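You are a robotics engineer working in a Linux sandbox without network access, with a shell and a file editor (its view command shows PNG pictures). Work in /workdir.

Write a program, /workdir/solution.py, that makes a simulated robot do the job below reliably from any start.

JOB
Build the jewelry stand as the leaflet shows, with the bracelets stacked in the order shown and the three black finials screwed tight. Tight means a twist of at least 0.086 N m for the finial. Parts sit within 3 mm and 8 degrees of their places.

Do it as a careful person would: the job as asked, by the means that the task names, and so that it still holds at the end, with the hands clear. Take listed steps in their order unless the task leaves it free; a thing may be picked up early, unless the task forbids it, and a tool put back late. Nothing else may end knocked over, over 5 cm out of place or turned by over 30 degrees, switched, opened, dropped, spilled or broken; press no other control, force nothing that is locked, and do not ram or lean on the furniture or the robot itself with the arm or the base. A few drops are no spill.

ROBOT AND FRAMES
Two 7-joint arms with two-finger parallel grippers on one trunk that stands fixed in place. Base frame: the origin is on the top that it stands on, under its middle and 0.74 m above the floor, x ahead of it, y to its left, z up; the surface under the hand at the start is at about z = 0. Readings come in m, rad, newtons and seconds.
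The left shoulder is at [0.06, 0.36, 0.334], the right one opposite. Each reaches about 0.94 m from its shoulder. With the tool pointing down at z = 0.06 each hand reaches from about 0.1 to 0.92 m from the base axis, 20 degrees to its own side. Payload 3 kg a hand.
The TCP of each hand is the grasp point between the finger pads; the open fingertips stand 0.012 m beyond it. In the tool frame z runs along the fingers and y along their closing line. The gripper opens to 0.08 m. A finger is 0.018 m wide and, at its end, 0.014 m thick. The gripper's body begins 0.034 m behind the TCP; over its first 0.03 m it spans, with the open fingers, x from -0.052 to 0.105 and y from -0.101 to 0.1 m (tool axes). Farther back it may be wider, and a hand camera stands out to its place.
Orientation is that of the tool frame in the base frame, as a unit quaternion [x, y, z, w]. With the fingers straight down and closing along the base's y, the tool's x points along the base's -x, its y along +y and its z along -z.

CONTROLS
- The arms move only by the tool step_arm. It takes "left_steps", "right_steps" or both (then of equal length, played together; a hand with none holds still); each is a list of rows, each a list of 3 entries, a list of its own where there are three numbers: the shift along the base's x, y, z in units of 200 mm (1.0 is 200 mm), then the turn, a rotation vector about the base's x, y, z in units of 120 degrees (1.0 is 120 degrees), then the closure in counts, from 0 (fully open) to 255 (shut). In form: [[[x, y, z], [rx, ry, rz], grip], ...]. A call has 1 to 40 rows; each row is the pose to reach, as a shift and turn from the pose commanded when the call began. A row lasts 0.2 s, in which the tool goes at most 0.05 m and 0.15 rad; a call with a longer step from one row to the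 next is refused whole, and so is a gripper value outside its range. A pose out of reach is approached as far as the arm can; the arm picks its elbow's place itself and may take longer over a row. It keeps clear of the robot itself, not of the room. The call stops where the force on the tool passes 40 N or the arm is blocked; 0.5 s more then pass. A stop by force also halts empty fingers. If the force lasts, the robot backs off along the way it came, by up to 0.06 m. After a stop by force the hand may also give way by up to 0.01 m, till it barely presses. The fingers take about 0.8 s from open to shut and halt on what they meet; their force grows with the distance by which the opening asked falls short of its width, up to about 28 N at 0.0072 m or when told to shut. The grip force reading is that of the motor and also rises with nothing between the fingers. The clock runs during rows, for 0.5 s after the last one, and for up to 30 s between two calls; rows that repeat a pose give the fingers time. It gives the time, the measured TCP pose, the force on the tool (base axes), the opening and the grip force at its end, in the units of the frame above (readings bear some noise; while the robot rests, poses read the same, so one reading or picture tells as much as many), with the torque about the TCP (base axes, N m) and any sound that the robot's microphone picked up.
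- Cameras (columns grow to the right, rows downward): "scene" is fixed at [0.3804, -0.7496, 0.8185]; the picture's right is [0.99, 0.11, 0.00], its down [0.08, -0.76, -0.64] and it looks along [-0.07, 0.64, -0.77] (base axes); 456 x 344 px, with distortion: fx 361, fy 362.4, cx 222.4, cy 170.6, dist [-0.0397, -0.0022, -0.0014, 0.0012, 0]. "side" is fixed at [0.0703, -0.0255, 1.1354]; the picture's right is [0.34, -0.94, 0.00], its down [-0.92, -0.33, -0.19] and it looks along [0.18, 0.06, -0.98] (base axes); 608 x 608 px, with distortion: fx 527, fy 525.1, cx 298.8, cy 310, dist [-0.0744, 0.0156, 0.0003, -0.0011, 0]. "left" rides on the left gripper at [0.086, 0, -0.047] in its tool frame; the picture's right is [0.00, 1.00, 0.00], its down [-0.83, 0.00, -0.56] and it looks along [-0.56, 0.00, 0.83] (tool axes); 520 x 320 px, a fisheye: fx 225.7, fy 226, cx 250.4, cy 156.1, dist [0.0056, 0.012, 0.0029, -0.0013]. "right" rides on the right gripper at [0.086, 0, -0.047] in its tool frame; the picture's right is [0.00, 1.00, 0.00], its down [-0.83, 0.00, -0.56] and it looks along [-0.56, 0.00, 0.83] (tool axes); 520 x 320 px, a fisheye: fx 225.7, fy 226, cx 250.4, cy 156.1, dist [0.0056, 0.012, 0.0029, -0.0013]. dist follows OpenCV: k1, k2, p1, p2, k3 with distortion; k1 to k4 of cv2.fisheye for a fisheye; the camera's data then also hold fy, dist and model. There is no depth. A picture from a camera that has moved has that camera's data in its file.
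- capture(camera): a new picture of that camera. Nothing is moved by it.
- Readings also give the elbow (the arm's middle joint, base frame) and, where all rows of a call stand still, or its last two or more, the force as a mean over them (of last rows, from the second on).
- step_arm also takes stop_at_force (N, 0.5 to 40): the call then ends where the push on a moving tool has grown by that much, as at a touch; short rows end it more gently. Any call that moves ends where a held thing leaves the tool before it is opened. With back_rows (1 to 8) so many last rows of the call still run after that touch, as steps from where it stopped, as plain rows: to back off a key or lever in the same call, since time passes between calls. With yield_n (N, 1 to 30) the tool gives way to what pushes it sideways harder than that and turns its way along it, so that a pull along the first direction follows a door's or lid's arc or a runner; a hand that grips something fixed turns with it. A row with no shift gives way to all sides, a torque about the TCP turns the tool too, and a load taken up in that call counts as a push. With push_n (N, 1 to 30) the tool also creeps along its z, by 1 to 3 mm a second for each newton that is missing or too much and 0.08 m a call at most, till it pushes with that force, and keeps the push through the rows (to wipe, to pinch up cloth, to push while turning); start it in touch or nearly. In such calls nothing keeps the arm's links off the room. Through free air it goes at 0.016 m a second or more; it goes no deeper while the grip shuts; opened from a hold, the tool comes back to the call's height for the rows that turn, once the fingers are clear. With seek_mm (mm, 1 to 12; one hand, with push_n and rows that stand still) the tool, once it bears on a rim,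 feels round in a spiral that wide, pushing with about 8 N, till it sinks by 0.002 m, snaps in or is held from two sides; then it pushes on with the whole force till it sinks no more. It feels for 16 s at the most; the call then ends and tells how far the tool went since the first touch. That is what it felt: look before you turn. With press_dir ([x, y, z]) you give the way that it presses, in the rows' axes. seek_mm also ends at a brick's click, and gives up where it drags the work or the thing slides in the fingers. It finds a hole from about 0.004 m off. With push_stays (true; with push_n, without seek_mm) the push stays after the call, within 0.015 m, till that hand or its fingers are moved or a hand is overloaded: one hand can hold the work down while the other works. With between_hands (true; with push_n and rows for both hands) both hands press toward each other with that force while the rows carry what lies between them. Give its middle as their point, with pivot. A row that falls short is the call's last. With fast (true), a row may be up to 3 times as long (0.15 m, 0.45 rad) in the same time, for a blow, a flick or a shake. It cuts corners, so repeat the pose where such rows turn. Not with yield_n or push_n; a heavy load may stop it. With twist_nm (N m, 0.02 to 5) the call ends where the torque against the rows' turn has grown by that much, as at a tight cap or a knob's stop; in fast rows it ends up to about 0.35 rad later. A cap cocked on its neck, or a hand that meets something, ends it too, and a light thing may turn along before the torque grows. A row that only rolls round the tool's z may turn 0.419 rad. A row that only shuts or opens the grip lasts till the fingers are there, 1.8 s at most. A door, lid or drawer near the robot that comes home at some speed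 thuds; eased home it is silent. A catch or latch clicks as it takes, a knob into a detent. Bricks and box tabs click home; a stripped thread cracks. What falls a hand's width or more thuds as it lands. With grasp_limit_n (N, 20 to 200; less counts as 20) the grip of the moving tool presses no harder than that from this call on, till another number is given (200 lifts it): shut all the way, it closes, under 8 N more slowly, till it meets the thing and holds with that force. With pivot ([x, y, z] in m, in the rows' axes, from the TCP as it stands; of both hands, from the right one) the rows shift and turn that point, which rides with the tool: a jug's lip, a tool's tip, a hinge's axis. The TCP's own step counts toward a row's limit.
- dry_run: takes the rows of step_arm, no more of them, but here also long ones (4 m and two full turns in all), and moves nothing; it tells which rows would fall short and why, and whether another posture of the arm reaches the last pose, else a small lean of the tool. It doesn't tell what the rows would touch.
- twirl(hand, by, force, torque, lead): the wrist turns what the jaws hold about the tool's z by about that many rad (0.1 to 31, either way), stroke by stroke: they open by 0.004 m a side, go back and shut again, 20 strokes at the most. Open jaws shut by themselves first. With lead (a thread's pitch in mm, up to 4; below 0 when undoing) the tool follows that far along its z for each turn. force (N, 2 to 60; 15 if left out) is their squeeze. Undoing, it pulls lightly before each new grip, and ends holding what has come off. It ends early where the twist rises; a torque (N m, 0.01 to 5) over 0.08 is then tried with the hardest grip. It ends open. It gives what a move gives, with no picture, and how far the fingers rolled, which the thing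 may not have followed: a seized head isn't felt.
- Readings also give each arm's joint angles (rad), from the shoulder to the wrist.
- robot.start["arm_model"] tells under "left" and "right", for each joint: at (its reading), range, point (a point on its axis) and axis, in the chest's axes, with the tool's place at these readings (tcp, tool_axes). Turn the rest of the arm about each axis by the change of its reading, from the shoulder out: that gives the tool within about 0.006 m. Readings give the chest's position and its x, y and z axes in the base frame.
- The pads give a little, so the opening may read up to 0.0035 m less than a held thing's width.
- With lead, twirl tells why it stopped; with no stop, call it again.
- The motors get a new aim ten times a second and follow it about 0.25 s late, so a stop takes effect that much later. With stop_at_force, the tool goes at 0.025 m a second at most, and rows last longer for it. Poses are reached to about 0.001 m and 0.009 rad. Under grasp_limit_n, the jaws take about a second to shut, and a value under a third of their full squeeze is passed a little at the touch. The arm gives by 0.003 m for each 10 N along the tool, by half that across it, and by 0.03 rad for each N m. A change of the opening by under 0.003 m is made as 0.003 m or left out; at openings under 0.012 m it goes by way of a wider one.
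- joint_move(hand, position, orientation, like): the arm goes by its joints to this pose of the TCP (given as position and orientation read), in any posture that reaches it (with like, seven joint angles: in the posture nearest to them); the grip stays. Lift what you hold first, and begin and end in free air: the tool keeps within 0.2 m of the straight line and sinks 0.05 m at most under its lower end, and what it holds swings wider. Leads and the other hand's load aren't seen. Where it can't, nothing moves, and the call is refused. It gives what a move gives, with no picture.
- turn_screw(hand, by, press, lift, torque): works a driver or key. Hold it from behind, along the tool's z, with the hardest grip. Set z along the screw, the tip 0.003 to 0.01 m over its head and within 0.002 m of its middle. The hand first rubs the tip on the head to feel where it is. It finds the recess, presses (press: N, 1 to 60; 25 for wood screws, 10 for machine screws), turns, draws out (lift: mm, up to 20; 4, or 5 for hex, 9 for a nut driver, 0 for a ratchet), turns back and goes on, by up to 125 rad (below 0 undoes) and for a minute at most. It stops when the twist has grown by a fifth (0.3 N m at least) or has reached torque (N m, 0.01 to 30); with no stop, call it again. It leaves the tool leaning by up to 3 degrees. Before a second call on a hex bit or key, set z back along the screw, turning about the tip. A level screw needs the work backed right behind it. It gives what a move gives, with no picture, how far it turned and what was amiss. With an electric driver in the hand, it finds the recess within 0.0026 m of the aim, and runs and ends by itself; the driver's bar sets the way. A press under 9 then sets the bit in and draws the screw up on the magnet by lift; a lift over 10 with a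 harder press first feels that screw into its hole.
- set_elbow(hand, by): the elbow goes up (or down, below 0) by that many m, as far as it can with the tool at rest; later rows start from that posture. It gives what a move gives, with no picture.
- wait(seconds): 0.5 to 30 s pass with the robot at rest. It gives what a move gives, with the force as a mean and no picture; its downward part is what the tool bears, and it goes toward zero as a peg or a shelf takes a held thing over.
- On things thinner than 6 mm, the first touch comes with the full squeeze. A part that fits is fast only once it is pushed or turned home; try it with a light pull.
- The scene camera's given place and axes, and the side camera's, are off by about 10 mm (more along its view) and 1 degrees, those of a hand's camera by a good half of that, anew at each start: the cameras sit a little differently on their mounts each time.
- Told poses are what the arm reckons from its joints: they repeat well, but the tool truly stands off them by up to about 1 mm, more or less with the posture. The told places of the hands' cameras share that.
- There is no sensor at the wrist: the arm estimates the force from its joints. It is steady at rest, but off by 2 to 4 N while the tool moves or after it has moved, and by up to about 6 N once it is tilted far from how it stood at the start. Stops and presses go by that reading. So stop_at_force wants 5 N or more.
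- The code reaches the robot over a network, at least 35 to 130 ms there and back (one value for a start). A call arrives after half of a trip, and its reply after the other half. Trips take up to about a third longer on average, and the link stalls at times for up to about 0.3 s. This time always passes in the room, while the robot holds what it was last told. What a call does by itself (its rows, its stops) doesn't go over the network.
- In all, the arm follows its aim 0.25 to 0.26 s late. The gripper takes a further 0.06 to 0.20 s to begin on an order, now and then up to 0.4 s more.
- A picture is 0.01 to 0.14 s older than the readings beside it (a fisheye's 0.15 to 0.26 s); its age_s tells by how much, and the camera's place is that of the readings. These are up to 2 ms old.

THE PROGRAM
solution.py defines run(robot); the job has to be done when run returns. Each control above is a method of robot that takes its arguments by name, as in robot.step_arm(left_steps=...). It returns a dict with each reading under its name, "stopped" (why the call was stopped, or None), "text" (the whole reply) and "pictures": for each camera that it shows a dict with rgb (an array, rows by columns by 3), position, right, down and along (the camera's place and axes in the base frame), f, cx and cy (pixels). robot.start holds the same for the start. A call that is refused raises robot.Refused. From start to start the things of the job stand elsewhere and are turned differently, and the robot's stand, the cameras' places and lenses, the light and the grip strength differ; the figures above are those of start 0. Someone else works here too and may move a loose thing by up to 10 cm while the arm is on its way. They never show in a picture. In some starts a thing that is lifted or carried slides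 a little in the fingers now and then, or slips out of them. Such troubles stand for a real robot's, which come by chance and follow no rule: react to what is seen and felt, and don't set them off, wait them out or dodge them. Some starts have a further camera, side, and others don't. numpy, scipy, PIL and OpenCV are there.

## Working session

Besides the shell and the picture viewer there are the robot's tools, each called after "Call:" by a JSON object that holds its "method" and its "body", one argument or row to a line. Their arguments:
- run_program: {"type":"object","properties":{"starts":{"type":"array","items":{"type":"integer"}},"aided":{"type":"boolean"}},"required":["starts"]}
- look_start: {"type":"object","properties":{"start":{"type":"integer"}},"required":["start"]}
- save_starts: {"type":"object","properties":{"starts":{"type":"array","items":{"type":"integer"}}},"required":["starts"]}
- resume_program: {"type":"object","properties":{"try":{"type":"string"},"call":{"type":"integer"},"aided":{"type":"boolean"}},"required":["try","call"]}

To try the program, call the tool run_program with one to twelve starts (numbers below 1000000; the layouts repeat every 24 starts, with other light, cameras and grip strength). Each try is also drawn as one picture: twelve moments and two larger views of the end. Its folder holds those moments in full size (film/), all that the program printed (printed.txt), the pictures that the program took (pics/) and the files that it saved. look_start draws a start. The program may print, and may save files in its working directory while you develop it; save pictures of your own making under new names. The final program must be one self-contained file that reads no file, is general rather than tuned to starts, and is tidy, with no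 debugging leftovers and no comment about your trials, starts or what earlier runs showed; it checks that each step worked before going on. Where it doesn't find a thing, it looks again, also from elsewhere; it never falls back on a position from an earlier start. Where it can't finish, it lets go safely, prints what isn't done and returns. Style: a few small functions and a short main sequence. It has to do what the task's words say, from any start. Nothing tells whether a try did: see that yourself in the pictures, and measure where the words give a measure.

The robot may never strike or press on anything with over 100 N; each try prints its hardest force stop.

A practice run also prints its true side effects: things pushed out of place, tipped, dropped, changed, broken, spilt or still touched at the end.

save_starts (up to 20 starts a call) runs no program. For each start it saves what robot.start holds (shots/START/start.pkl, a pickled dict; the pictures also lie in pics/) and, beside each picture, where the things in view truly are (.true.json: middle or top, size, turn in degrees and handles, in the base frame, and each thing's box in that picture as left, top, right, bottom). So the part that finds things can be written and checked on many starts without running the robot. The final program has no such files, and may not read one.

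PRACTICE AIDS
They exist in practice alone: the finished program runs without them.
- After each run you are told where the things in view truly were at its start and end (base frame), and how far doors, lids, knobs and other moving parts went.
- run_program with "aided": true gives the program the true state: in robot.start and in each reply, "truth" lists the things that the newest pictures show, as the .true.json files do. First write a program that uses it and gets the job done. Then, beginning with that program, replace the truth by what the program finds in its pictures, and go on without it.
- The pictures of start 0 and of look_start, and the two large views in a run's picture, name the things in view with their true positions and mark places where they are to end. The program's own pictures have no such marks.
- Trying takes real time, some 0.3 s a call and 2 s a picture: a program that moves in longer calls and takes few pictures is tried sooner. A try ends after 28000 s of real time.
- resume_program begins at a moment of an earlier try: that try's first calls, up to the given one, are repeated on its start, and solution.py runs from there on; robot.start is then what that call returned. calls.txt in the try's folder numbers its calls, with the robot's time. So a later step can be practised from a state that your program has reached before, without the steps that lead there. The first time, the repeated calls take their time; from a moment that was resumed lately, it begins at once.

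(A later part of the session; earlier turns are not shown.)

```bash
cd /workdir && cat src/82_work.py src/90_main.py src/80_fit.py
```

```text
# ------------------------------------------------------------------ the moves

TIGHT = 0.086  # N m
CENTRED = 1.8 * MM  # how far off the column's middle a bracelet is left alone
THREAD = 6 * 2 * np.pi  # the turn that takes a finial down its stud
UNITS = np.array([MM] * 3 + [DEG] * 3)  # DEV


def fit_hold(arm, views):
    """Fit how the held part sits in the fingers, in which it may have slid or swung. Tells whether that shows."""
    def fitted(start, swing, handicap):
        body = Body(kind.shape, start @ arm.gripped)
        refine(body, views, [3, 2, 3, *swing], (), (7, 5, 3), axes=np.eye(4))
        fit = refine(body, views, [1.5, 1.5, 1.5, *swing], (), (3, 2, 1.5), axes=np.eye(4))
        return fit - handicap, body.pose if handicap else arm.gripped, body.pose

    kind = arm.load.kind
    if kind.small:
        return True
    index, old = views[0].index, arm.gripped  # DEV
    views = [View(arm, view.picture, np.eye(4), view.opening) for view in views]
    fits = [fitted(shift(-slid * MM * arm.tool[2, :3]), [0.3, 0.7, 0.3], 0.06 * bool(slid))
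            for slid in np.arange(0, kind.grip / 6 + 1, 3)]
    widest = 90 if kind.topple and fits[0][0] < 0.5 else 18
    fits += [fitted(turn(swung * DEG * Y), [3 if kind.width > 50 else 0.3, 3, 0.3], 0.2)
             for swung in range(-widest, widest + 1, 6)]
    fit, arm.gripped, arm.hold = max(fits, key=lambda f: f[0])
    arm.load.pose = arm.tool @ arm.hold
    print("  hold v%d fit %.2f alt %.2f w %.1f" % (index, fits[0][0], max(f[0] for f in fits[1:]), arm.opening / MM), step_between(old, arm.hold) / UNITS, "SLID" * int(fit > fits[0][0]))  # DEV
    return fit > 0.42 - 0.1 * arm.load.moves


def hover_over(bench, arm, part, posture, opening):
    """Go to a posture over a loose thing, and make sure that a part has not been moved meanwhile."""
    arm.grip(opening)
    Room(bench, arm).travel(posture)
    sure = evidence(Body(part.shape, part.pose), [arm.look()], [1, 1] + [0.1] * 4, (2, 2, 1.5), bench.besides(part))
    print("  hover v%d sure %.2f" % (len(LOG) - 1, sure), "pitch %.0f" % (np.arcsin(arm.tool[2, 0]) / DEG))  # DEV
    if sure < 0.04 and part in bench.loose:
        raise Trouble(f"the {part.kind.name} has moved")


def lift(arm, hover):
    """Draw a gripped part back to where the hand hovered. If it catches, raise it a little first."""
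    for _ in range(3):
        if not arm.slide(hover, 6 * MM, stop_at_force=9)["stopped"] or arm.is_at(hover):
            return
        print("  !! lift stopped", place(hover - arm.tool) / MM, arm.force)  # DEV
        arm.slide(shift(min(0.01, (hover - arm.tool)[2, 3]) * Z) @ arm.tool, 3 * MM, stop_at_force=15)
    caught, arm.load = arm.load, None
    raise Trouble(f"the {caught.kind.name} is caught on something")


def take(bench, arm, part, grasp, posture, direct):
    """Pick a loose part up, and see whether it is held so that it can go straight to its seat."""
    hover_over(bench, arm, part, posture, grasp.opening)
    touched = arm.slide(grasp.tool, 4 * MM, stop_at_force=12)["stopped"]
    if norm(place(arm.tool) - place(grasp.tool)) > (3 if touched or direct else 7) * MM:
        raise Trouble(f"the fingers met something on their way down to the {part.kind.name}")
    arm.grip(0)
    print("  gripped", step_between(grasp.tool, arm.tool) / UNITS, arm.force, arm.opening, direct)  # DEV
    if norm(arm.force / [10, 10, 16]) > 1 or not 0.45 * part.kind.width * MM < arm.opening < grasp.opening - 2 * MM:
        raise Trouble(f"the fingers missed the {part.kind.name}")
    hold = grasp.hold if arm.opening < (part.kind.width + 2) * MM else inv(grasp.tool) @ part.pose
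    strayed = step_between(np.eye(4), inv(arm.tool) @ grasp.tool) * [1, 0, 1, 0, 1, 0]  # the pads undo the rest
    arm.load, arm.well_held = part, direct and arm.opening > 0.7 * part.kind.width * MM
    arm.gripped = arm.hold = nudged(np.eye(4), strayed) @ hold
    lift(arm, grasp.hover)
    arm.well_held &= fit_hold(arm, [arm.look()])


def let_go(arm):
    """Open the fingers if they are shut, and go back to where the hand last hovered."""
    arm.load = None
    if arm.closure == 255:
        arm.grip(min(WIDE, arm.opening + 0.011))
    arm.slide(arm.hover, 8 * MM)


def set_down(bench, arm, seat):
    """Put the held part down on a free spot, from where it can be taken better."""
    part, room = arm.load, Room(bench, arm)
    pose, posture = plan_rest(room, part.kind, arm.hold, seat)
    tool = pose @ inv(arm.hold)
    room.travel(posture)
    fit_hold(arm, [arm.look()])
    arm.slide(shift(-MM * Z) @ tool, 2 * MM, stop_at_force=7)
    print("  set down", part.middle / MM, "lean %.0f" % (lean(part.pose) / DEG), (arm.tool - tool)[2, 3] / MM)  # DEV
    if (arm.tool - tool)[2, 3] > (6 + 10 * bench.whim) * MM:
        raise Trouble(f"something lies where the {part.kind.name} was to be put down")
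    let_go(arm)
    part.moves += 1
    if lean(part.pose) < part.kind.steady:
        part.pose = bench.upright(part)
    if part.moves > 2:
        raise Trouble(f"the {part.kind.name} has been put down again and again")


def push(bench, arm, body, shove, posture):
    """Push a loose thing with a fingertip."""
    make_way(bench, arm)
    hover_over(bench, arm, body, posture, shove.opening)
    if not arm.slide(shove.tool, 4 * MM, stop_at_force=9)["stopped"]:
        if not arm.slide(shift(shove.push) @ shove.tool, 4 * MM, stop_at_force=8)["stopped"]:
            body.pose = shove.pose
        print("  pushed", body in bench.leaflets, shove.push / MM, place(arm.tool - shove.tool) / MM, arm.force)  # DEV
        if shove.push[2] < MM:
            arm.slide(shove.tool, 8 * MM, stop_at_force=9)
    let_go(arm)


def make_room(bench, part):
    """Where no hand can grip a part, ease the leaflet away from it or else push the part itself."""
    for body, planner in ((bench.leaflets[0], plan_easing), (part, plan_shove)):
        plans = {arm: planner(Room(bench, arm, parked=True), part) for arm in bench.arms}
        arm = min(plans, key=lambda arm: plans[arm][0] + 0.1 * stretch(arm, part.middle))
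        if plans[arm][1]:
            return push(bench, arm, body, *plans[arm][1])
    bench.forget(part)
    raise Trouble(f"the {part.kind.name} cannot be gripped where it lies")


def lower(arm, goal, pace):
    """Bring the held part in line with a pose, and then down to it or till it touches."""
    step = step_between(arm.load.pose, goal)
    if norm(step[3:]) > 0.8 * DEG:
        step = step_between(arm.tool, goal @ inv(arm.hold))
    else:
        step[3:] = 0
    lined_up = int(max(norm(step[:2]) / 0.005, norm(step[3:]) / 0.04)) + 1
    down = min(40 - lined_up, int(abs(step[2]) / pace) + 1)
    steps = [step * [1, 1, 0, 1, 1, 1] * k / lined_up for k in range(1, lined_up)]
    return arm.steps(steps + [step * [1, 1, (k + 1) / down, 1, 1, 1] for k in range(down)], stop_at_force=7)


def seat_offset(bench, seat, views):
    """How well the views show a seat's carrier, and how far off its reckoned place they have the seat."""
    carrier = Body(seat.carrier.shape, seat.carrier.pose)
    doubt = [2, 2, 1, *LEVEL[1:], 0.2] if carrier.shape is BASE else [2, 2, *LEVEL, 1]
    fit = refine(carrier, views, doubt, (), (6, 4, 3, 2, 1.5), bench.besides(seat.carrier))
    offset = place(carrier.pose @ inv(seat.carrier.pose) @ seat.home - seat.home)
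    print("  carrier fit %.2f" % fit, offset / MM, "v%d" % views[0].index)  # DEV
    return fit, (offset - (0.4 * offset).clip(-0.7 * MM, 0.7 * MM)) * (fit > 0.35)


def take_aim(bench, arm, seat):
    """Hover over a seat and view it from both sides of the held part. Gives the pose that the part must reach."""
    room, views = Room(bench, arm), []
    plan = plan_seat(room, seat.kind, arm.hold, seat)[1]
    if plan is None:
        return None
    room.travel(plan[1])
    for side in (1, -1):
        for aside, down in ((20, 10), (20, 0), (10, 0), (0, 0)):
            tool = shift(-down * MM * Z) @ arm.hover @ shift(side * aside * MM * Y)
            if room.gap(arm.linkage.followed(arm.joints, tool, 2)[-1]) > 6 * MM:
                break
        arm.slide(tool, 0.01)
        views.append(arm.look())
    fit_hold(arm, views)
    fit, offset = seat_offset(bench, seat, views)
    if 0 < fit < 0.4 - 0.15 * bench.whim or norm(offset) > 7 * MM:
        raise Trouble(f"the seat of the {seat.kind.name} is not where it was")
    return shift(offset) @ plan[0]


def peck(arm, seat, goal):
    """Lower the held part to a pose or till it touches. Gives the height (mm) that is left."""
    kind = seat.kind
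    lower(arm, shift((kind.snug - kind.thread + 6) * MM * Z) @ goal, 3 * MM)
    lower(arm, shift(-4 * MM * (not seat.short) * Z) @ goal, 1.2 * MM)
    print("  peck left %.1f" % ((arm.load.pose - goal)[2, 3] / MM), arm.force, step_between(goal, arm.load.pose) / UNITS)  # DEV
    return (arm.load.pose - goal)[2, 3] / MM


def put_in(bench, arm, seat):
    """Bring the held part into its seat, feeling round for it if need be. Tells whether that could be done."""
    def back_off(height):
        arm.slide(shift(height * MM * Z) @ arm.tool, 3 * MM)

    kind = seat.kind
    for ring in (1.2, 2.2):
        goal = take_aim(bench, arm, seat)
        if goal is None:
            return False
        lower(arm, shift((kind.entry + 10 - seat.short) * MM * Z) @ goal, 3 * MM)
        entered = kind.snug / 2 + 1.5
        if kind.thread:  # a finial that has caught must not be lifted again, so first feel where the stud ends
            entered = peck(arm, seat, shift(6 * MM * arm.tool[:3, 1]) @ goal) - 2
            back_off(6)
        for aside in [0 * X] + [turn(angle * Z)[:3, 0] for angle in np.arange(0, 6, 1.5 / ring)]:
            left = peck(arm, seat, shift(ring * MM * aside) @ goal)
            if left < entered:
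                arm.hover = shift((arm.hover - arm.tool)[2, 3] * Z) @ arm.tool
                return True
            back_off(6 + max(0, kind.snug - kind.thread - left))
            if left > kind.entry + 8:
                break
        arm.slide(arm.hover, 5 * MM)
    return False


def run_down(arm, start, stroke, wide):
    """Run a finial down its stud in strokes: back with the fingers open, and forth with them shut."""
    angles = np.r_[np.linspace(0, stroke, int(stroke / (0.14 if abs(start[2, 0]) > 0.1 else 0.38)) + 2), stroke]
    to_and_fro, openings = [spin(angle) for angle in np.r_[angles, stroke - angles]], np.repeat([wide, 0], len(angles))
    left, astray = int(THREAD / stroke), True
    while left:
        arm.grip(wide)
        if astray:
            arm.slide(start)
        count = min(left, 40 // len(to_and_fro))
        left, astray = left - count, arm.steps(to_and_fro * count, list(openings) * count)["stopped"]
        if arm.opening < wide / 2 and not astray:
            raise Trouble("the finial is not on its stud")


def bears_twist(arm, middle, wide):
    """Turn a finial on a little. Tells whether it stopped the hand with well over the twist that makes it tight."""
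    arm.grip(wide)
    for angle in (0.35, 0.25):
        arm.slide(nudged(middle, spin(angle)))
    arm.grip(0)
    stopped = arm.steps([spin(-0.05 * (k + 1)) for k in range(11)], twist_nm=3 * TIGHT)["stopped"]
    print("%.2f%s" % (0.25 - turn_between(middle, arm.tool)[2], "*" * ("torque" in str(stopped))), end=" ")  # DEV
    return "torque" in str(stopped)


def screw_tight(bench, arm, finial):
    """Screw a finial down, with the fingers keeping off the next bar. Tells whether it bore the twist twice running."""
    arm.load, finial.fallen, wide = None, True, (finial.kind.width + 7) * MM
    middle = downward(heading(arm.tool) + np.pi, np.arcsin(arm.tool[2, 0]) * (abs(arm.tool[2, 0]) > 0.1))
    middle[:3, 3] = place(finial.pose) + (finial.kind.grip * MM - DEEPER) * Z
    stroke = widest_stroke(Room(bench, arm, finial), arm.joints, shift(DEEPER * Z) @ middle) or min(STROKES)
    run_down(arm, nudged(middle, spin(-stroke / 2)), stroke, wide)
    tight = any(bears_twist(arm, middle, wide) and bears_twist(arm, middle, wide) for _ in range(40))
    print("screw", stroke, "%.2f" % np.arcsin(middle[2, 0]))  # DEV
    arm.grip(wide)
    arm.slide(middle)
    return tight


def misfit(bench, part, views):
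    """How far to the side of its place the views show a part, or None if they do not show it there."""
    def fitted(aside, widths):
        seen = Body(part.shape, shift(offset + aside) @ home)
        sure = evidence(seen, views, [3, 3, 0.7 + kind.thread, 1, 1, 5], widths, bench.besides(part))
        return sure, place(seen.pose - home) - offset

    kind, home = part.kind, part.seat.home
    fit, offset = seat_offset(bench, part.seat, views)
    fits = [fitted(kind.play * MM * turn(angle * Z)[:3, 0], (3, 2, 1.5)) for angle in range(6) if kind.play]
    sure, off = max([fitted(0, (6, 4, 3, 2, 1.5)), *fits], key=lambda f: f[0])
    print("  seated v%d sure %.2f" % (views[0].index, sure), off / MM, tr(lambda t: norm(t["centre"] - part.middle) < 0.009))  # DEV
    return off * [1, 1, 0] if fit > 0.35 and sure > kind.proof and norm(off) < 7 * MM else None


def check_seat(bench, arm, part):
    """See a part in its place, from where the hand is or else from where nothing hides it."""
    if misfit(bench, part, [arm.look()]) is None and misfit(bench, part, look_closely(bench, arm, part)) is None:
        raise Trouble(f"the {part.kind.name} does not sit in its place")


def reach_for(bench, part, options, opening):
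    """Bring a hand down to the best of these (cost, tool) poses at a fitted part. Gives its arm."""
    def price(option):
        room, tool = option
        cost, posture = approach(room, tool, shift(0.045 * Z) @ tool, opening)
        return cost, (room.arm, tool, posture)

    rooms = [Room(bench, arm, part, parked=True) for arm in bench.arms]
    plan = cheapest([(cost + stretch(room.arm, part.middle) + bench.whim * CHANCE.random(), (room, tool))
                     for room, (cost, tool) in product(rooms, options)], price)[1]
    if plan is None:
        raise Trouble(f"the fitted {part.kind.name} is out of reach")
    arm, tool, posture = plan
    make_way(bench, arm)
    arm.grip(opening)
    Room(bench, arm).travel(posture)
    if arm.slide(tool, 3 * MM, stop_at_force=9)["stopped"]:
        let_go(arm)
        raise Trouble(f"the fingers met something on their way down to the fitted {part.kind.name}")
    return arm


def centre(bench, bracelet):
    """A bracelet has much play on the column; the fingertips push it to the middle."""
    def beside(angle, pitch):
        return (shift(place(home) + 0.011 * Z) @ turn(angle * Z) @ shift((bracelet.kind.width / 2 + 7) * MM * X)
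                @ downward(np.pi * (pitch < 0), pitch) @ shift(-0.009 * np.sign(pitch), 0, -0.012))

    home = bracelet.seat.home
    arm = min(bench.arms, key=lambda arm: stretch(arm, place(home)) + bench.whim * CHANCE.random())
    for _ in range(3):
        make_way(bench, arm)
        off = misfit(bench, bracelet, look_closely(bench, arm, bracelet))
        if off is None:
            break
        if norm(off) < CENTRED:
            return
        options = [(4 * abs(aside) + abs(pitch), beside(np.arctan2(off[1], off[0]) + aside, pitch))
                   for aside, pitch in product(np.arange(-5, 6) * 0.2, PITCHES[1:6])]
        arm = reach_for(bench, bracelet, options, 0.014)
        start = arm.tool
        arm.slide(shift(7.5 * MM * unit(place(home - start) * [1, 1, 0])) @ start, 1.5 * MM, stop_at_force=7)
        arm.slide(start, 4 * MM)
        let_go(arm)
    raise Trouble(f"the {bracelet.kind.name} does not show in the middle of the column")


def square_up(bench, bar):
    """Screwing drags a bar round within its play; a pinch on one of its arms turns it back in line."""
    arm = reach_for(bench, bar, [(4 * abs(pitch), bar.pose @ shift(off, 0, 0.012) @ downward(yaw, pitch))
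                                 for off, yaw, pitch in product((0.035, -0.035), (0, np.pi), PITCHES)], 0.034)
    arm.grip(0)
    in_line = 7 * MM < arm.opening < 10.5 * MM
    print("  pinch", arm.opening, arm.force)  # DEV
    let_go(arm)
    if not in_line:
        raise Trouble("a bar does not come in line with the base")


def pick_out(bench, seat):
    """The arm and the part to go for next. What has fallen on the base comes first."""
    parts = [part for part in bench.loose if part.kind is seat.kind]
    if not parts:
        raise Trouble(f"no {seat.kind.name} is in sight")
    for some, cramped in product((list(filter(bench.on_base, parts)), parts), (False, True)):
        choice = choose(bench, some, seat, cramped)
        if choice:
            return choice[:2]
    return min(bench.arms, key=lambda arm: stretch(arm, parts[0].middle) + bench.whim * CHANCE.random()), parts[0]


def fetch(bench, seat):
    """Pick up a part for a seat and give the arm that holds it, or else bring one into a better position."""
    arm, part = pick_out(bench, seat)
    print(seat.kind.name, arm.name, part.middle / MM)  # DEV
    make_way(bench, arm)
    inspect(bench, arm, part)
    room = Room(bench, arm, part)
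    plan = part.rolled and plan_tip(room, part)
    if plan:
        return push(bench, arm, part, *plan)
    plan = plan_take(room, part, seat, False)[1] or plan_take(room, part, seat, True)[1]
    if plan:
        take(bench, arm, part, *plan)
    elif not choose(bench, [part], seat, True):
        make_room(bench, part)
    return arm if arm.load else None


def advance(bench, seat):
    """Bring a part to a seat, or into a better position for that. Tells whether the seat is filled."""
    kind = seat.kind
    arm = next((arm for arm in bench.arms if arm.load), None) or fetch(bench, seat)
    if arm is None:
        return False
    part = arm.load
    make_way(bench, arm)
    try:
        if not (arm.well_held and put_in(bench, arm, seat)):
            set_down(bench, arm, seat)
            return False
    except Trouble:
        if arm.load or norm((part.middle - place(seat.home))[:2]) > 5 * MM:
            raise
        part.pose = seat.pose  # it slipped right over its seat and may have dropped in
    tight = kind.thread and screw_tight(bench, arm, part)
    let_go(arm)
    part.pose, part.seat = seat.home, seat
    if not tight:
        check_seat(bench, arm, part)
    bench.loose.remove(part)
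    bench.fitted.append(part)
    if kind.thread and not tight:
        print(f"Not done: the finial on the {seat.carrier.kind.name} did not come tight.")
    if kind.play:
        attempt(bench, centre, part)
    return True


def draw_back(bench):
    for arm in bench.arms:
        if arm.load:
            arm.slide(arm.hover, 4 * MM)
        else:
            let_go(arm)


def recover(bench):
    """Get the hands clear, and find the base and the loose parts anew."""
    draw_back(bench)
    views = look_around(bench)
    follow_base(bench, views)
    take_stock(bench, views)


def fill(bench, seats):
    """Fill the seats of one step; one that gives trouble waits till the others have had their turn."""
    bench.whim, troubled = 0, False
    for _ in range(12 + 3 * len(seats)):
        try:
            if troubled:
                recover(bench)
            troubled = False
            if advance(bench, seats[0]):
                seats.pop(0)
        except Trouble as trouble:
            print(f"Trying again: {trouble}.")
            bench.whim, troubled = bench.whim + 0.7, True
            if not (isinstance(trouble, Slip) or any(arm.load for arm in bench.arms)):
                seats.append(seats.pop(0))
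        if not seats:
            return
    raise Trouble(f"the {seats[0].kind.name} could not be fitted")


# ------------------------------------------------------------------ the job

def build(bench):
    get_bearings(bench)
    for seats in instructions(bench):
        fill(bench, seats)
    for part in bench.fitted:
        if part.kind.play:
            attempt(bench, centre, part)
        elif part.shape is BAR:
            attempt(bench, square_up, part)


def stand_clear(bench):
    """Put down what is still held, and take both hands out of the way."""
    draw_back(bench)
    for arm in bench.arms:
        if arm.load:
            set_down(bench, arm, None)
    for arm in bench.arms:
        make_way(bench, arm)


def run(robot):
    bench = Bench(robot)
    try:
        build(bench)
    except Trouble as trouble:
        left = [name for name, kind in KINDS.items() if sum(part.kind is kind for part in bench.fitted) < kind.count]
        print(f"Not done: {trouble}. Still to be fitted: {', '.join(left) or 'nothing'}.")
    if bench.base:
        attempt(bench, stand_clear)
# ------------------------------------------------------------------ the leaflet

@dataclass
class Seat:
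    """Where a kind of part belongs, as a spot (mm) on the body that carries it."""
    kind: Kind
    carrier: Body
    spot: tuple
    short: float = 0  # how far over its place the part is let go

    @property
    def home(self):
        return self.carrier.pose @ shift(np.multiply(self.spot, MM))

    @property
    def pose(self):
        return self.home @ shift((self.short + self.kind.thread) * MM * Z)


def instructions(bench):
    """The leaflet's steps in their order, each as the seats that it fills."""
    def fitted(name):
        return next(part for part in bench.fitted if part.kind.name == name)

    yield [*(Seat(KINDS["cone"], bench.base, (*peg, MARBLE_TOP)) for peg in CONE_PEGS),
           Seat(KINDS["column"], bench.base, (*COLUMN_PEG, MARBLE_TOP)),
           Seat(KINDS["cup"], bench.base, (*RECESS, MARBLE_TOP - 6))]
    for level, colour in enumerate(BRACELET_ORDER):
        spot = (*COLUMN_PEG, MARBLE_TOP + 16 * level)
        yield [Seat(KINDS[f"{colour} bracelet"], bench.base, spot, short=max(0, 22 - 16 * level))]
    for size, socket in SOCKETS.items():
        yield [Seat(KINDS[f"{size} post"], bench.base, (*socket, MARBLE_TOP))]
    for (name, depth), size in product((("bar", 19), ("finial", 9)), sorted(POST_LENGTHS, key=POST_LENGTHS.get)):
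        yield [Seat(KINDS[name], fitted(f"{size} post"), (0, 0, POST_LENGTHS[size] - depth))]
```

```bash
cd /workdir && cat build.sh dev.py e3.py e11.py t13.py off.py; ls
```

```text
#!/bin/bash
# build.sh dev.py eX.py: dev build ; build.sh (no args): final build without the # DEV lines
cd /workdir
if [ $# = 0 ]; then cat src/[0-9]*.py | grep -v '# DEV$' > solution.py; else cat src/[0-9]*.py $@ > solution.py; fi
python3 -m py_compile solution.py && wc -l solution.py
# ---- dev wrapper: saves views, logs calls
import pickle,time,traceback
np.set_printoptions(precision=2,suppress=True,linewidth=170)
LOG=[]; TAG=['']; TRUTH=[None]
def _look(self):
    self.call("wait", seconds=0.5); r=self.robot.capture(camera=self.name); p=r["pictures"][self.name]
    TRUTH[0]=r.get('truth')
    q=dict(p); q['rgb']=cv2.imencode('.png',np.uint8(p['rgb']))[1]
    LOG.append(dict(arm=self.name,picture=q,tool=self.tool,opening=self.opening,mount=self.mount,tag=TAG[0],truth=r.get('truth'),hold=self.hold,mounts=[a.mount for a in B[0].arms],model=MODEL[0],load=[(B[0].loose.index(a.load),a.hold,a.gripped,0,a.hover) if a.load in B[0].loose else None for a in B[0].arms],joints=[a.joints for a in B[0].arms],bodies=[(getattr(getattr(b,'kind',0),'name','base' if b.shape is BASE else 'mat' if b.shape is MAT else 'leaflet'),b.pose,b in B[0].fitted) for b in [B[0].mat,B[0].base]+B[0].leaflets+B[0].loose+B[0].fitted if b]))
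    v=View(self,p,self.tool,self.opening); v.index=len(LOG)-1
    return v
Arm.look=_look; B=[]
_init=Bench.__init__
MODEL=[0]
def _i(self,robot): MODEL[0]={k:robot.start[k] for k in('arm_model','chest position')}; _init(self,robot); B.append(self)
Bench.__init__=_i
_call=Arm.call
def _c(self,control,**k):
    r=_call(self,control,**k); t=said(r)
    if any(w in t for w in('thud','crack','sound','heard','out of reach','left the','passed its limit','blocked','slip')): print('  ##',self.name,control,'t%.0f v%d'%(r['time_s'],len(LOG)),t)
    return r
Arm.call=_c
def wrap(main):
    def run(robot):
        t=time.time()
        try: main(robot)
        except Exception: print(traceback.format_exc())
        pickle.dump(LOG,open('views.pkl','wb')); print('real %.0f s cpu %.0f s views %d'%(time.time()-t,time.process_time(),len(LOG))); print(' '*3000)
    return run
def restore(robot):
    """rebuild the bench from STATE (see rs.py)"""
    import base64
    e=pickle.loads(base64.b64decode(STATE)); st=dict(robot.wait(seconds=0.5)); st.update(e['model'])
    st['pictures']={h:dict(right=X,down=Y,along=Z,position=X) for h in('left','right')}
    class R: pass
    r=R(); r.start=st; b=Bench(r)
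    for a,m in zip(b.arms,e['mounts']): a.robot=robot; a.mount=m; a.closure=int(255*(1-min(1,a.opening/WIDE)))
    for n,pose,f in e['bodies']:
        if n=='mat': b.mat=Body(MAT,pose)
        elif n=='leaflet': b.leaflets.append(Body(LEAFLET,pose))
        elif n=='base': b.base=Body(BASE,pose)
        else: (b.fitted if f else b.loose).append(Part(KINDS[n],pose))
    b.leaflet_spot=b.leaflets[0].middle
    for a,l in zip(b.arms,e['load']):
        if l: a.load=b.loose[l[0]]; a.hold,a.gripped,a.pinch,a.hover=l[1:]; a.closure=255
    return b
def said(r): return ' | '.join(l for l in r['text'].split('\n') if not l.startswith(('left_','right_','time_s','chest')))[:400]
def tr(f=lambda t:True):
    T=TRUTH[0] or []; T=T if isinstance(T,list) else T['things']
    return ' '.join('%s(%d,%d,%d y%d t%d)'%(t['name'].split()[-1],*np.round(np.array(t['centre'])*1000),t['yaw'],t['tilt']) for t in T if f(t))
_fill=fill
def fill(bench,seats): TAG[0]=seats[0].kind.name; _fill(bench,seats)
run=wrap(run)
# drops onto the leaflet's foot: cones, then posts
RNG=np.random.default_rng(); LEFT={'cone':3,'tall post':1,'medium post':1}; T0=time.time()
_pi=put_in
def put_in(bench,arm,seat):
    name=seat.kind.name
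    if LEFT.get(name):
        room=Room(bench,arm); lf=bench.leaflets[0]; foot=place(arm.hold)
        for k in range(400):
            y=np.clip(arm.load.middle[1]-.03+RNG.normal(0,.06),lf.middle[1]-.19,lf.middle[1]+.19)
            T=downward(RNG.uniform(0,6.3),np.arcsin(arm.tool[2,0])+RNG.normal(0,.15)); L=T@arm.hold
            if 'post' in name and L[0,2]<.05: continue
            T=shift(np.array([lf.pose[0,3]+RNG.uniform(-.04,-.005)-.02*('post' in name),y,RNG.uniform(.03,.07)])-place(L))@T
            if 'post' not in name and lean(L)<.25: continue
            q=room.posture_for(T)[1] if room.hand_gap(T,arm.opening+.01)>.012 else None
            if q is not None and room.gap(q)>.01:
                room.travel(q); LEFT[name]-=1; print('>>> DROP',name,arm.load.middle/MM,'v%d'%len(LOG))
                arm.steps([np.zeros(6)]*4,[min(WIDE,arm.opening+.02)]*3+[0]); print('>>> still held'); break
    return _pi(bench,arm,seat)
_fe=fetch
def fetch(bench,seat):
    if time.time()-T0>1700: raise SystemError('time')
    return _fe(bench,seat)
_tk=take
def take(bench,arm,part,g,*a):
    print('  TAKE open %.0f turns %.0f axis.y %.1f'%(g.opening/MM,norm(turn_between(part.pose,g.tool@g.hold))/DEG,abs(g.hold[1,2])),tr(lambda t:norm(t['centre']-part.middle)<.03)); _tk(bench,arm,part,g,*a)
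@wrap
def run(robot):
    bench=Bench(robot); get_bearings(bench)
    for seats in islice(instructions(bench),6):
        seats=[s for s in seats if s.kind.name in LEFT]
        if seats:
            TAG[0]=seats[0].kind.name
            try: fill(bench,seats)
            except Trouble as t: print('FAILSTEP',t,'v%d'%len(LOG)); attempt(bench,stand_clear)
    print('DONE')
# planning at logged failure states, with the part at its true pose
from fake import *
import io,contextlib
CASES={'76':('034_start76','cone',None),'78':('034_start78','tall post',((.453,.127,.006),90,90)),'2':('033_start2','tall post',None),'6':('033_start6','medium post',None),'5':('033_start5','bar',((.462,-.031,.015),120,0)),'12':('033_start12','bar',((.472,.002,.015),102,90)),'24':('026_start24','finial',None),'55':('032_start55','cone',None)}
def case(c):
    run,name,tp=CASES[c]; L=pickle.load(open(f'runs/{run}/views.pkl','rb')); k=KINDS[name]; i=len(L)-1
    if not tp:
        import re; m=max(re.findall(r'settle v(\d+) fit (\S+)',open(f'runs/{run}/printed.txt').read())[-2:],key=lambda m:float(m[1])); i=min(i,int(m[0])+4)
    r,b=state(run,i)
    seat=[s for st in islice(instructions(b),{'cone':1,'tall post':5,'medium post':6}.get(name,99)) for s in st if s.kind is k and all(norm(place(p.pose-s.home))>.004 for p in b.fitted)][0]
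    if tp: b.loose=[p for p in b.loose if p.kind is not k]; p=Part(k,shift(tp[0])@turn(tp[1]*DEG*Z)@turn(tp[2]*DEG*(X if name=='bar' else Y))@shift(-k.shape.middle)); b.loose.append(p)
    else: p=[p for p in b.loose if p.kind is k][-1]
    return r,b,p,seat
if __name__=='__main__':
  for c in sys.argv[1:]:
    r,b,p,seat=case(c); print('==',c,p.kind.name,p.middle*1000,'lean %.0f'%(lean(p.pose)/DEG))
    for a in b.arms:
        room=Room(b,a,p,parked=True); t=time.time()
        for cr in (0,1):
            cost,pl=plan_take(room,p,seat,cr)
            if pl: g=pl[0]; print(a.name,'grasp cramped',cr,'cost %.1f pitch %.0f open %.0f h %.0f'%(cost,np.arcsin(g.tool[2,0])/DEG,g.opening/MM,inv(g.hold)[2,3]/MM),pl[2],'%.0f s'%(time.time()-t)); break
        else:
            t1=time.time(); cost,pl=plan_shove(room,p); print(a.name,'shove %.2f'%cost,pl and (place(pl[0].tool)*1000,pl[0].opening,pl[0].push*1000,step_between(p.pose,pl[0].pose)[5]/DEG),'%.0f+%.0f s'%(t1-t,time.time()-t1))
import glob,pickle,time,sys
exec(''.join(open(f).read() for f in sorted(glob.glob('/workdir/src/[0-8]*.py'))))
from mont import mont
np.set_printoptions(precision=1,suppress=True,linewidth=170)
class A:
    def __init__(s,n): s.name=n; s.mount=np.array([[0,-.827,-.5622,.0858],[1,0,0,0],[0,-.5622,.827,-.0472],[0,0,0,1]])
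def oldviews(run,arms):
    V=[]
    for p in pickle.load(open(f'/workdir/runs/{run}/shots.pkl','rb')):
        h=p['cam']
        if h not in arms: continue
        T=shift(p['read'][h+'_position']); T[:3,:3]=Rotation.from_quat(p['read'][h+'_orientation']).as_matrix()
        V.append(View(arms[h],p,T,p['read'][h+'_gripper_width']))
    return V
def overlay(v,bodies,k=2,crop=None,size=380):
    im=cv2.resize(np.uint8(v.picture['rgb']),None,fx=k,fy=k,interpolation=cv2.INTER_CUBIC)
    for b in bodies:
        P=carried(b.pose,b.shape.edges_seen(carried(inv(b.pose),place(v.eye)),False)[0]); P=P[v.sees(P)]
        for u in ((v.pixels(P)+.5)*k-.5).round().astype(int): im[u[1]:u[1]+1+k//5,u[0]:u[0]+1+k//5]=(0,0,255) if k<3 else (0,255,255)
    if crop is not None:
        uv=v.pixels(crop.skin).clip([0,0],[520,320]); c=(uv.min(0)+uv.max(0))*k/2; r=int((np.ptp(uv,axis=0).max()/2+10)*k)
        im=cv2.resize(cv2.getRectSubPix(im,(2*r,2*r),tuple(map(float,c))),(size,size),interpolation=cv2.INTER_AREA)
    return im
def load(run):
    LOG=pickle.load(open(glob.glob(f'/workdir/runs/{run}/views.pkl')[0],'rb')); arms={h:A(h) for h in('left','right')}; V=[]
    for e in LOG: arms[e['arm']].mount=e['mount']
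    for i,e in enumerate(LOG):
        p=dict(e['picture']); p['rgb']=cv2.imdecode(p['rgb'],1); v=View(arms[e['arm']],p,e['tool'],e['opening']); v.tag=e['tag']; v.truth=e['truth']; v.e=e; v.index=i; V.append(v)
    return V
def benchof(v):
    b=Bench.__new__(Bench); b.loose=[]; b.fitted=[]; b.leaflets=[]; b.letdowns=[]
    for n,pose,f in v.e['bodies']:
        if n=='mat': b.mat=Body(MAT,pose)
        elif n=='leaflet': b.leaflets.append(Body(LEAFLET,pose))
        elif n=='base': b.base=Body(BASE,pose)
        else: (b.fitted if f else b.loose).append(Part(KINDS[n],pose))
    return b
__pycache__
_e.py
_t.py
all3.sh
build.sh
cam.py
cap.py
dev.py
dims.py
dl.py
dr.sh
e1.py
e10.py
e11.py
e2.py
e3.py
e4.py
e5.py
e6.py
e7.py
e8.py
e9.py
ed.py
ed1.py
explib.py
f1.py
f2.py
f3.py
fake.py
fin.py
fitbase.py
fitbase2.py
fithand.py
fitparts.py
good021
good027
good029
good031
good034
good036
h1.py
h2.py
h3.py
h4.py
h5.py
h6.py
h7.py
lay.py
lf.py
mont.py
off.py
p.sh
pics
pk.py
res.py
rf.py
rs.py
runs
s1.py
s2.py
s3.py
s4.py
s5.py
sc.py
shots
sl.py
solution.py
src
st.py
start0
t.py
t1.py
t10.py
t11.py
t12.py
t13.py
t14.py
t15.py
t16.py
t2.py
t3.py
t4.py
t5.py
t6.py
t7.py
t8.py
t9.py
tab.py
tab.txt
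tab2.py
tk.py
v
v.py
vis0.py
xbase.npy
xleft.npy
```

```bash
cd /workdir && cat ed.py fake.py && sed -n 95,197p src/20_vision.py
```

```text
def sub(f,a,b,n=1):
    f=f if '/' in f or f.endswith('.py') else __import__('glob').glob(f'/workdir/src/{f}*.py')[0]
    s=open(f).read(); assert s.count(a)==n or (n==0 and a in s),(f,a,s.count(a)); open(f,'w').write(s.replace(a,b))
# kinematic stand-in for the robot, for planning tests
from off import *
import json
class Fake:
    class Refused(Exception): pass
    def __init__(s,n):
        s.start=pickle.load(open(f'/workdir/shots/{n}/start.pkl','rb')); s.L={h:Linkage(s.start['arm_model'][h],s.start['chest position']) for h in('left','right')}
        s.q={h:np.array(s.start[h+'_joint angles']) for h in s.L}; s.w={h:.08 for h in s.L}; s.t=0; s.n=0; s.minw=0
    def rep(s):
        r={'stopped':None,'text':''}; s.n+=1
        for h in s.L:
            T=s.L[h].frames(s.q[h])[2][0]; r.update({h+'_position':place(T),h+'_orientation':Rotation.from_matrix(T[:3,:3]).as_quat(),h+'_joint angles':s.q[h],h+'_ft_force':[0,0,0],h+'_wrist_torque':[0,0,0],h+'_gripper_width':s.w[h]})
        return r
    def wait(s,seconds): s.t+=seconds; return s.rep()
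    def capture(s,camera): return s.start
    def joint_move(s,hand,position,orientation,like): s.t+=1+1.28*abs(like-s.q[hand]).max(); s.q[hand]=np.array(like); return s.rep()
    def step_arm(s,**k):
        for h in s.L:
            T=s.L[h].frames(s.q[h])[2][0]
            for a,b,g in k.get(h+'_steps',[]):
                s.q[h]=s.L[h].followed(s.q[h],nudged(T,np.r_[np.multiply(a,.2),np.multiply(b,120*DEG)]),1)[-1]; s.w[h]=max(s.minw,.08*(1-g/255)); s.t+=.2
                if s.L[h].slack(s.q[h])<0: print('!! joint limit',h)
        s.t+=.5; return s.rep()
def truth(n):
    T={}
    for f in glob.glob(f'/workdir/shots/{n}/pics/*.true.json'):
        for t in json.load(open(f))['things']: T[(t['name'],tuple(t['centre']))]=t
    return list(T.values())
def setup(n):
    r=Fake(n); b=Bench(r); cols=list(BRACELET_ORDER)
    for t in truth(n):
        nm=t['name']; R=turn(t['yaw']*DEG*Z); c=np.array(t['centre'])
        if nm=='marble base': b.base=Body(BASE,shift(c)@R@shift(-BASE.middle)); continue
        k=KINDS[cols.pop()+' bracelet' if nm=='resin bracelet' else nm.replace('brass ','') if 'post' in nm else nm.split()[-1]]
        if k.name=='tall post': b.mat=Body(MAT,shift(c[0]-.085,c[1]-.255,0))
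        if t['tilt']>12: R=R@turn(t['tilt']*DEG*X)
        p=Part(k,shift(c)@R@shift(-k.shape.middle)); b.loose.append(p)
    b.leaflets=[Body(LEAFLET,b.mat.pose@shift(.163,[-50,22,51,-10,-5,40,50,20,-10,-50,41,128,30,0,0,-13,-70,0,10,0,-50,20,0,0][n]*MM,0))]
    b.leaflet_spot=b.leaflets[0].middle
    for a in b.arms:
        a.slide(shift(-0.02, 0, 0.38 - a.tool[2, 3]) @ a.tool, 0.04); a.slide(shift(0.37, a.tool[1, 3], 0.36) @ downward(0, 34 * DEG), 0.04)
    return r,b
def state(run,i):
    e=pickle.load(open(f'/workdir/runs/{run}/views.pkl','rb'))[i]; r=Fake(int(run.split('start')[1])%24); r.start.update(e['model'])
    r.L={h:Linkage(r.start['arm_model'][h],r.start['chest position']) for h in r.L}
    for h,q in zip(('left','right'),e['joints']): r.q[h]=np.array(q)
    r.w[e['arm']]=e['opening']; b=Bench(r)
    for n,pose,f in e['bodies']:
        if n=='mat': b.mat=Body(MAT,pose)
        elif n=='leaflet': b.leaflets.append(Body(LEAFLET,pose))
        elif n=='base': b.base=Body(BASE,pose)
        else: (b.fitted if f else b.loose).append(Part(KINDS[n],pose))
    b.leaflet_spot=b.leaflets[0].middle
    for a,m,l in zip(b.arms,e['mounts'],e['load']):
        a.mount=m; a.read(r.rep()); a.hover=a.tool
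        if l: a.load=b.loose[l[0]]; a.hold,a.gripped,_,a.hover=l[1:]; a.closure=255; r.minw=a.opening
    return r,b
    normal = tangent[:, ::-1] * [1, -1]
    normal *= np.where(np.einsum("ni,nij,nj->n", normal, rates, out) < 0, -1, 1)[:, None]

    offsets = np.arange(-reach - 2, reach + 2.1, 0.5)
    image = view.likeness(body.shape.colour) if by_colour else view.light
    profile = sum(sampled(image, (pixels + k * tangent)[:, None] + offsets[:, None] * normal[:, None])
                  for k in (-1, 0, 1)) / 3
    if by_colour:
        strength, offsets = (profile[:, :-4] - profile[:, 4:]) / 0.3, offsets[2:-2]
    else:
        level = np.sqrt(profile.mean((1, 2)) + 0.003)[:, None]
        strength, offsets = norm(profile[:, 2:] - profile[:, :-2]) / level / 0.05, offsets[1:-1]
    before, at, after = strength[:, :-2], strength[:, 1:-1], strength[:, 2:]
    peaks = np.sqrt(at.clip(0)) * (at >= before) * (at >= after) * np.exp(-0.7 * (offsets[1:-1] / reach) ** 2)
    best = np.arange(len(points)), peaks.argmax(1)
    between = (before[best] - after[best]) / (before[best] - 2 * at[best] + after[best] - 1e-9)
    return (points, np.einsum("ni,nij->nj", normal, rates), offsets[1:-1][best[1]] + 0.25 * between.clip(-1, 1),
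            ramp(at[best], 0.25, 1) * (peaks[best] > 0), norm(along))


def refine(body, views, doubt, by_colour=(), by_edges=(3, 2, 2, 1.5), others=(), mount=False, axes=None):
    """Move the body, and if asked the camera on its mount, till its edges lie on those in the views.

    doubt is how far the pose may be off: mm along and degrees about the given axes. The other
    figures are the search widths (px) of the rounds. Gives the share of edges that were found.
    """
    first, arm, found = body.pose, views[0].arm, 0.0
    others = [other for other in others if other is not body]
    spread = np.r_[np.multiply(doubt, [MM] * 3 + [DEG] * 3), [0.02 if mount else 1e-7] * 6]
    axes = shift(place(first)) if axes is None else axes
    stiffness = np.kron(np.eye(4), axes[:3, :3]) / spread
    stiffness[3:6] += np.cross(np.eye(3), place(axes) - place(first)) @ stiffness[:3]
    stiffness = stiffness @ stiffness.T
    for colour, reach in [(True, r) for r in by_colour] + [(False, r) for r in by_edges]:
        rows, gaps, clarity, telling = [], [], [], []
        for view in views:
            points, rate, gap, clear, length = edge_matches(body, view, reach, colour, others)
            rows.append(np.c_[rate, np.cross(points - place(body.pose), rate), -rate @ view.tool[:3, :3],
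                              -np.cross(points - place(view.eye), rate) @ view.tool[:3, :3]])
            gaps, clarity = np.r_[gaps, gap], np.r_[clarity, clear]
            telling = np.r_[telling, 1 / length.clip(0.008, 0.06)]
        if len(gaps) < 12:
            return 0.0
        rows, step = np.concatenate(rows), np.zeros(12)
        pull = stiffness @ np.r_[step_between(body.pose, first), np.zeros(6)]
        for scale in np.geomspace(1, 0.22, 7) * reach:
            weights = 0.5 * clarity / (1 + ((gaps - rows @ step) / scale) ** 2) / max(1, reach / 2) ** 2
            step = np.linalg.solve((rows.T * weights) @ rows + stiffness, (rows.T * weights) @ gaps + pull)
        body.pose = nudged(body.pose, step[:6])
        if mount:
            arm.mount = nudged(arm.mount, step[6:])
        found = np.average(clarity * np.exp(-0.5 * ((gaps - rows @ step) / 0.7) ** 2), weights=telling)
    return found


def evidence(body, views, doubt, by_edges, others):
    """Refine a body's pose, and tell by its edges and its colour how surely it is there, from 0 to 1."""
    return refine(body, views, doubt, (), by_edges, others) ** 2 * coloured(body.skin, body.shape.colour, views, others)


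CELL = 2 * MM
FLOOR = np.mgrid[-0.06:0.66:CELL, -0.8:0.9:CELL].transpose(1, 2, 0)
FLOOR_POINTS = FLOOR @ [X, Y]


def floor_map(views, colour, height, others):
    """The likeness of a colour at a height over the table, as the views that see each spot agree on it."""
    points = FLOOR_POINTS + np.multiply.outer(height, Z)
    total, weight = 0, 0.02
    for view in views:
        coarse = points[::2, ::2].reshape(-1, 3)
        trust = view.sees(coarse, others) * unit(place(view.eye) - coarse)[:, 2] ** 2
        trust = cv2.resize(trust.reshape(points[::2, ::2].shape[:2]), FLOOR.shape[1::-1])
        pixels = view.pixels(points.reshape(-1, 3)).reshape(FLOOR.shape)
        total, weight = total + trust * sampled(view.likeness(colour), pixels), weight + trust
    return np.float32(total / weight)


def footprint_matches(floor, shape, rest, yaws, count):
    """The best places for a shape that rests so, at any of the yaws: (score, pose), best first."""
    half, scores = int(shape.radius / CELL) + 9, []
    for yaw in yaws:
        mask = np.zeros((2 * half + 1,) * 2, np.uint8)
        for solid in shape.solids:
            cells = carried(turn(yaw * Z) @ rest, solid.skin - shape.middle)[:, 1::-1] / CELL + half
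            cv2.fillConvexPoly(mask, cv2.convexHull(np.int32(cells.round())), 1)
        apart = cv2.distanceTransform(1 - mask, cv2.DIST_L2, 3)
        border = (apart > 2) & (apart < 7)
        scores.append(cv2.filter2D(floor, -1, np.float32(mask / mask.sum() - border / border.sum()),
                                   borderType=cv2.BORDER_CONSTANT))
    best, which, matches = np.max(scores, axis=0), np.argmax(scores, axis=0), []
    height = -carried(rest, shape.skin - shape.middle)[:, 2].min()
    for _ in range(count):
        cell = np.unravel_index(best.argmax(), best.shape)
        pose = shift(*FLOOR[cell], height) @ turn(yaws[which[cell]] * Z) @ rest @ shift(-shape.middle)
        matches.append((best[cell], pose))
        taken = np.zeros(best.shape, np.uint8)
        cells = (carried(pose, shape.skin)[:, :2] - FLOOR[0, 0]) / CELL
        cv2.fillConvexPoly(taken, cv2.convexHull(np.int32(cells[:, ::-1].round())), 1)
        best[cv2.dilate(taken, np.ones((9, 9))) > 0] = -1
    return matches
```

```bash
cd /workdir && cat src/50_room.py | sed -n 1,110p; grep -n "LEAFLET" src/1*.py
```

```text
# ------------------------------------------------------------------ keeping clear

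FAR, RULED_OUT = 0.03, (np.inf, None)
GUARDS = 0.021, 0.036  # how far the robot keeps a hand from the near and from the far side of its body


def cheapest(options, price, near_enough=0.05):
    """Of (cost, option) pairs, the one that costs least once price has added to it or ruled it out."""
    best = np.inf, None
    for cost, option in sorted(options, key=lambda pair: pair[0]):
        if cost > best[0] - near_enough:
            break
        extra, result = price(option)
        if cost + extra < best[0]:
            best = cost + extra, result
    return best


class Room:
    """The free space round one arm, and the ways through it."""

    def __init__(self, bench, arm, without=None, parked=False):
        self.bench, self.arm, self.refused = bench, arm, []
        standing = bench.besides(without, *(hand.load for hand in bench.arms))
        self.tree = cKDTree(np.concatenate([body.skin for body in standing]))
        self.points = self.tree.data.T.copy()
        self.guards = np.zeros(self.tree.n)
        self.guards[:len(FEET.skin)] = np.where(abs(FEET.skin - arm.linkage.shoulder)[:, 1] < 0.5, *GUARDS)
        other = bench.other(arm)
        (self.middles,), self.radii = other.balls(bench.parking(other) if parked else other.joints, BALLS)

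    def hand_gap(self, tool, opening, touching_down=False):
        """The hand's distance from all things and, unless it is touching down, from the ground."""
        boxes, corners = hand_boxes(opening), carried(tool, hand_corners(opening))
        height = (corners[:, 2] - self.bench.ground(corners)).min()
        if height < MM:
            return -FAR
        near = np.all([(row > low - FAR) & (row < high + FAR)
                       for row, low, high in zip(self.points, corners.min(0), corners.max(0))], axis=0)
        points = np.float32(tool[:3, :3].T @ (np.c_[self.points[:, near], self.middles.T] - tool[:3, 3:]))
        outside = (np.maximum(low - points, points - high) for low, high in np.float32(boxes[..., None]))
        apart = np.min([np.sqrt((by.clip(0) ** 2).sum(0)) + by.max(0).clip(max=0) for by in outside], axis=0)
        gap = (apart - np.r_[self.guards[near], self.radii]).min()
        return min(gap, FAR, FAR if touching_down else height)

    def body_gap(self, body):
        return min(FAR, self.tree.query(body.skin, distance_upper_bound=FAR)[0].min())

    def link_gaps(self, postures):
        middles, radii = self.arm.balls(postures, BALLS)
        links, hand = slice(4, len(LINK_BALLS)), slice(len(LINK_BALLS), None)
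        to_things = self.tree.query(middles[:, links], distance_upper_bound=0.1 + FAR)[0]
        to_things = np.minimum(to_things, middles[:, links, 2]) - radii[links]
        to_other = norm(middles[:, :, None] - self.middles) - self.radii - radii[:, None]
        to_itself = norm(middles[:, hand, None] - middles[:, None, :4]) - radii[:4] - radii[hand, None] + 0.02
        return np.min([to_things.min(1), to_other.min((1, 2)), to_itself.min((1, 2))], axis=0).clip(max=FAR)

    def gap(self, posture):
        """The least distance of the arm and its load from anything."""
        arm, tool = self.arm, self.arm.linkage.frames(posture)[2][0]
        gap = min(self.hand_gap(tool, arm.opening), self.link_gaps(posture)[0])
        if arm.load:
            load = Body(arm.load.shape, tool @ arm.hold)
            gap = min(gap, self.body_gap(load), load.skin[:, 2].min() - MAT_TOP * MM)
        return gap

    def posture_for(self, tool, onward=None):
        """(strain, posture) for a pose from which the tool can go straight on to another."""
        linkage = self.arm.linkage
        postures = linkage.postures(tool)
        postures = postures[(linkage.slack(postures) > 0.04) & (twist(postures) < 1.2)]
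        if len(postures):
            gaps = self.link_gaps(postures)
            strain = (postures[:, [2, 4]] ** 2).sum(1) + ramp(linkage.slack(postures), 0.3, 0) ** 2 + 1 - gaps / FAR
            for i in [i for i in np.argsort(strain) if gaps[i] > 10 * MM][:6:2]:
                passed = postures[[i]] if onward is None else linkage.followed(postures[i], onward, 3)
                if linkage.slack(passed).min() > 0.03 and self.link_gaps(passed).min() > 5 * MM:
                    return strain[i], postures[i]
        return RULED_OUT

    def passable(self, start, end, margin):
        """Whether the joints can turn evenly from one posture to another."""
        coarse = self.arm.linkage.frames(np.linspace(start, end, 9))[2]
        ends = place(coarse[[0, -1]])
        if (any(norm(np.r_[start, end] - leg) < 0.05 for leg in self.refused)
                or place(coarse)[:, 2].min() < ends[:, 2].min() - 0.03
                or norm(place(coarse) - np.linspace(*ends, 9)).max() > 0.16):
            return False
        length = norm(np.diff(place(coarse), axis=0)).sum() + 0.12 * abs(np.diff(coarse[:, :3, :3], axis=0)).max(
            (1, 2)).sum()
        share, at_first = 0, min(margin, self.gap(start) - MM)
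        while share < 1:
            gap = self.gap(start + share * (end - start))
            if gap < min(15 * MM, at_first + 0.1 * length * share, margin + 0.1 * length * (1 - share)):
                return False
            share += max(0.8 * gap, 4 * MM) / (length + 1e-6)
        return True

    def stops(self, posture):
        """Postures to pass through that hold the tool higher than this one does."""
        linkage = self.arm.linkage
        tool = linkage.frames(posture)[2][0]
        out = unit((place(tool) - linkage.shoulder) * [1, 1, 0])
        raised = [linkage.followed(posture, shift(up * Z + by * out) @ tool)[-1]
                  for up, by in product((0.06, 0.15, 0.27), (0, 0.07, 0.15, -0.12))]
        high = [np.array([side, back, 0, bend, 0, np.pi - bend - back, posture[6]])
                for side, (back, bend) in product((0, 0.6), ((-0.5, 2.3), (-0.3, 1.8)))]
        return [q for q in raised + high if linkage.slack(q) > 0.03 and self.gap(q) > 15 * MM]

    def bridges(self, start, goal):
src/10_shapes.py:122:LEAFLET = Shape("marble", [SHEET, block(4, 410, 0, 255, 146)], [SHEET], step=4, fused=True)
```

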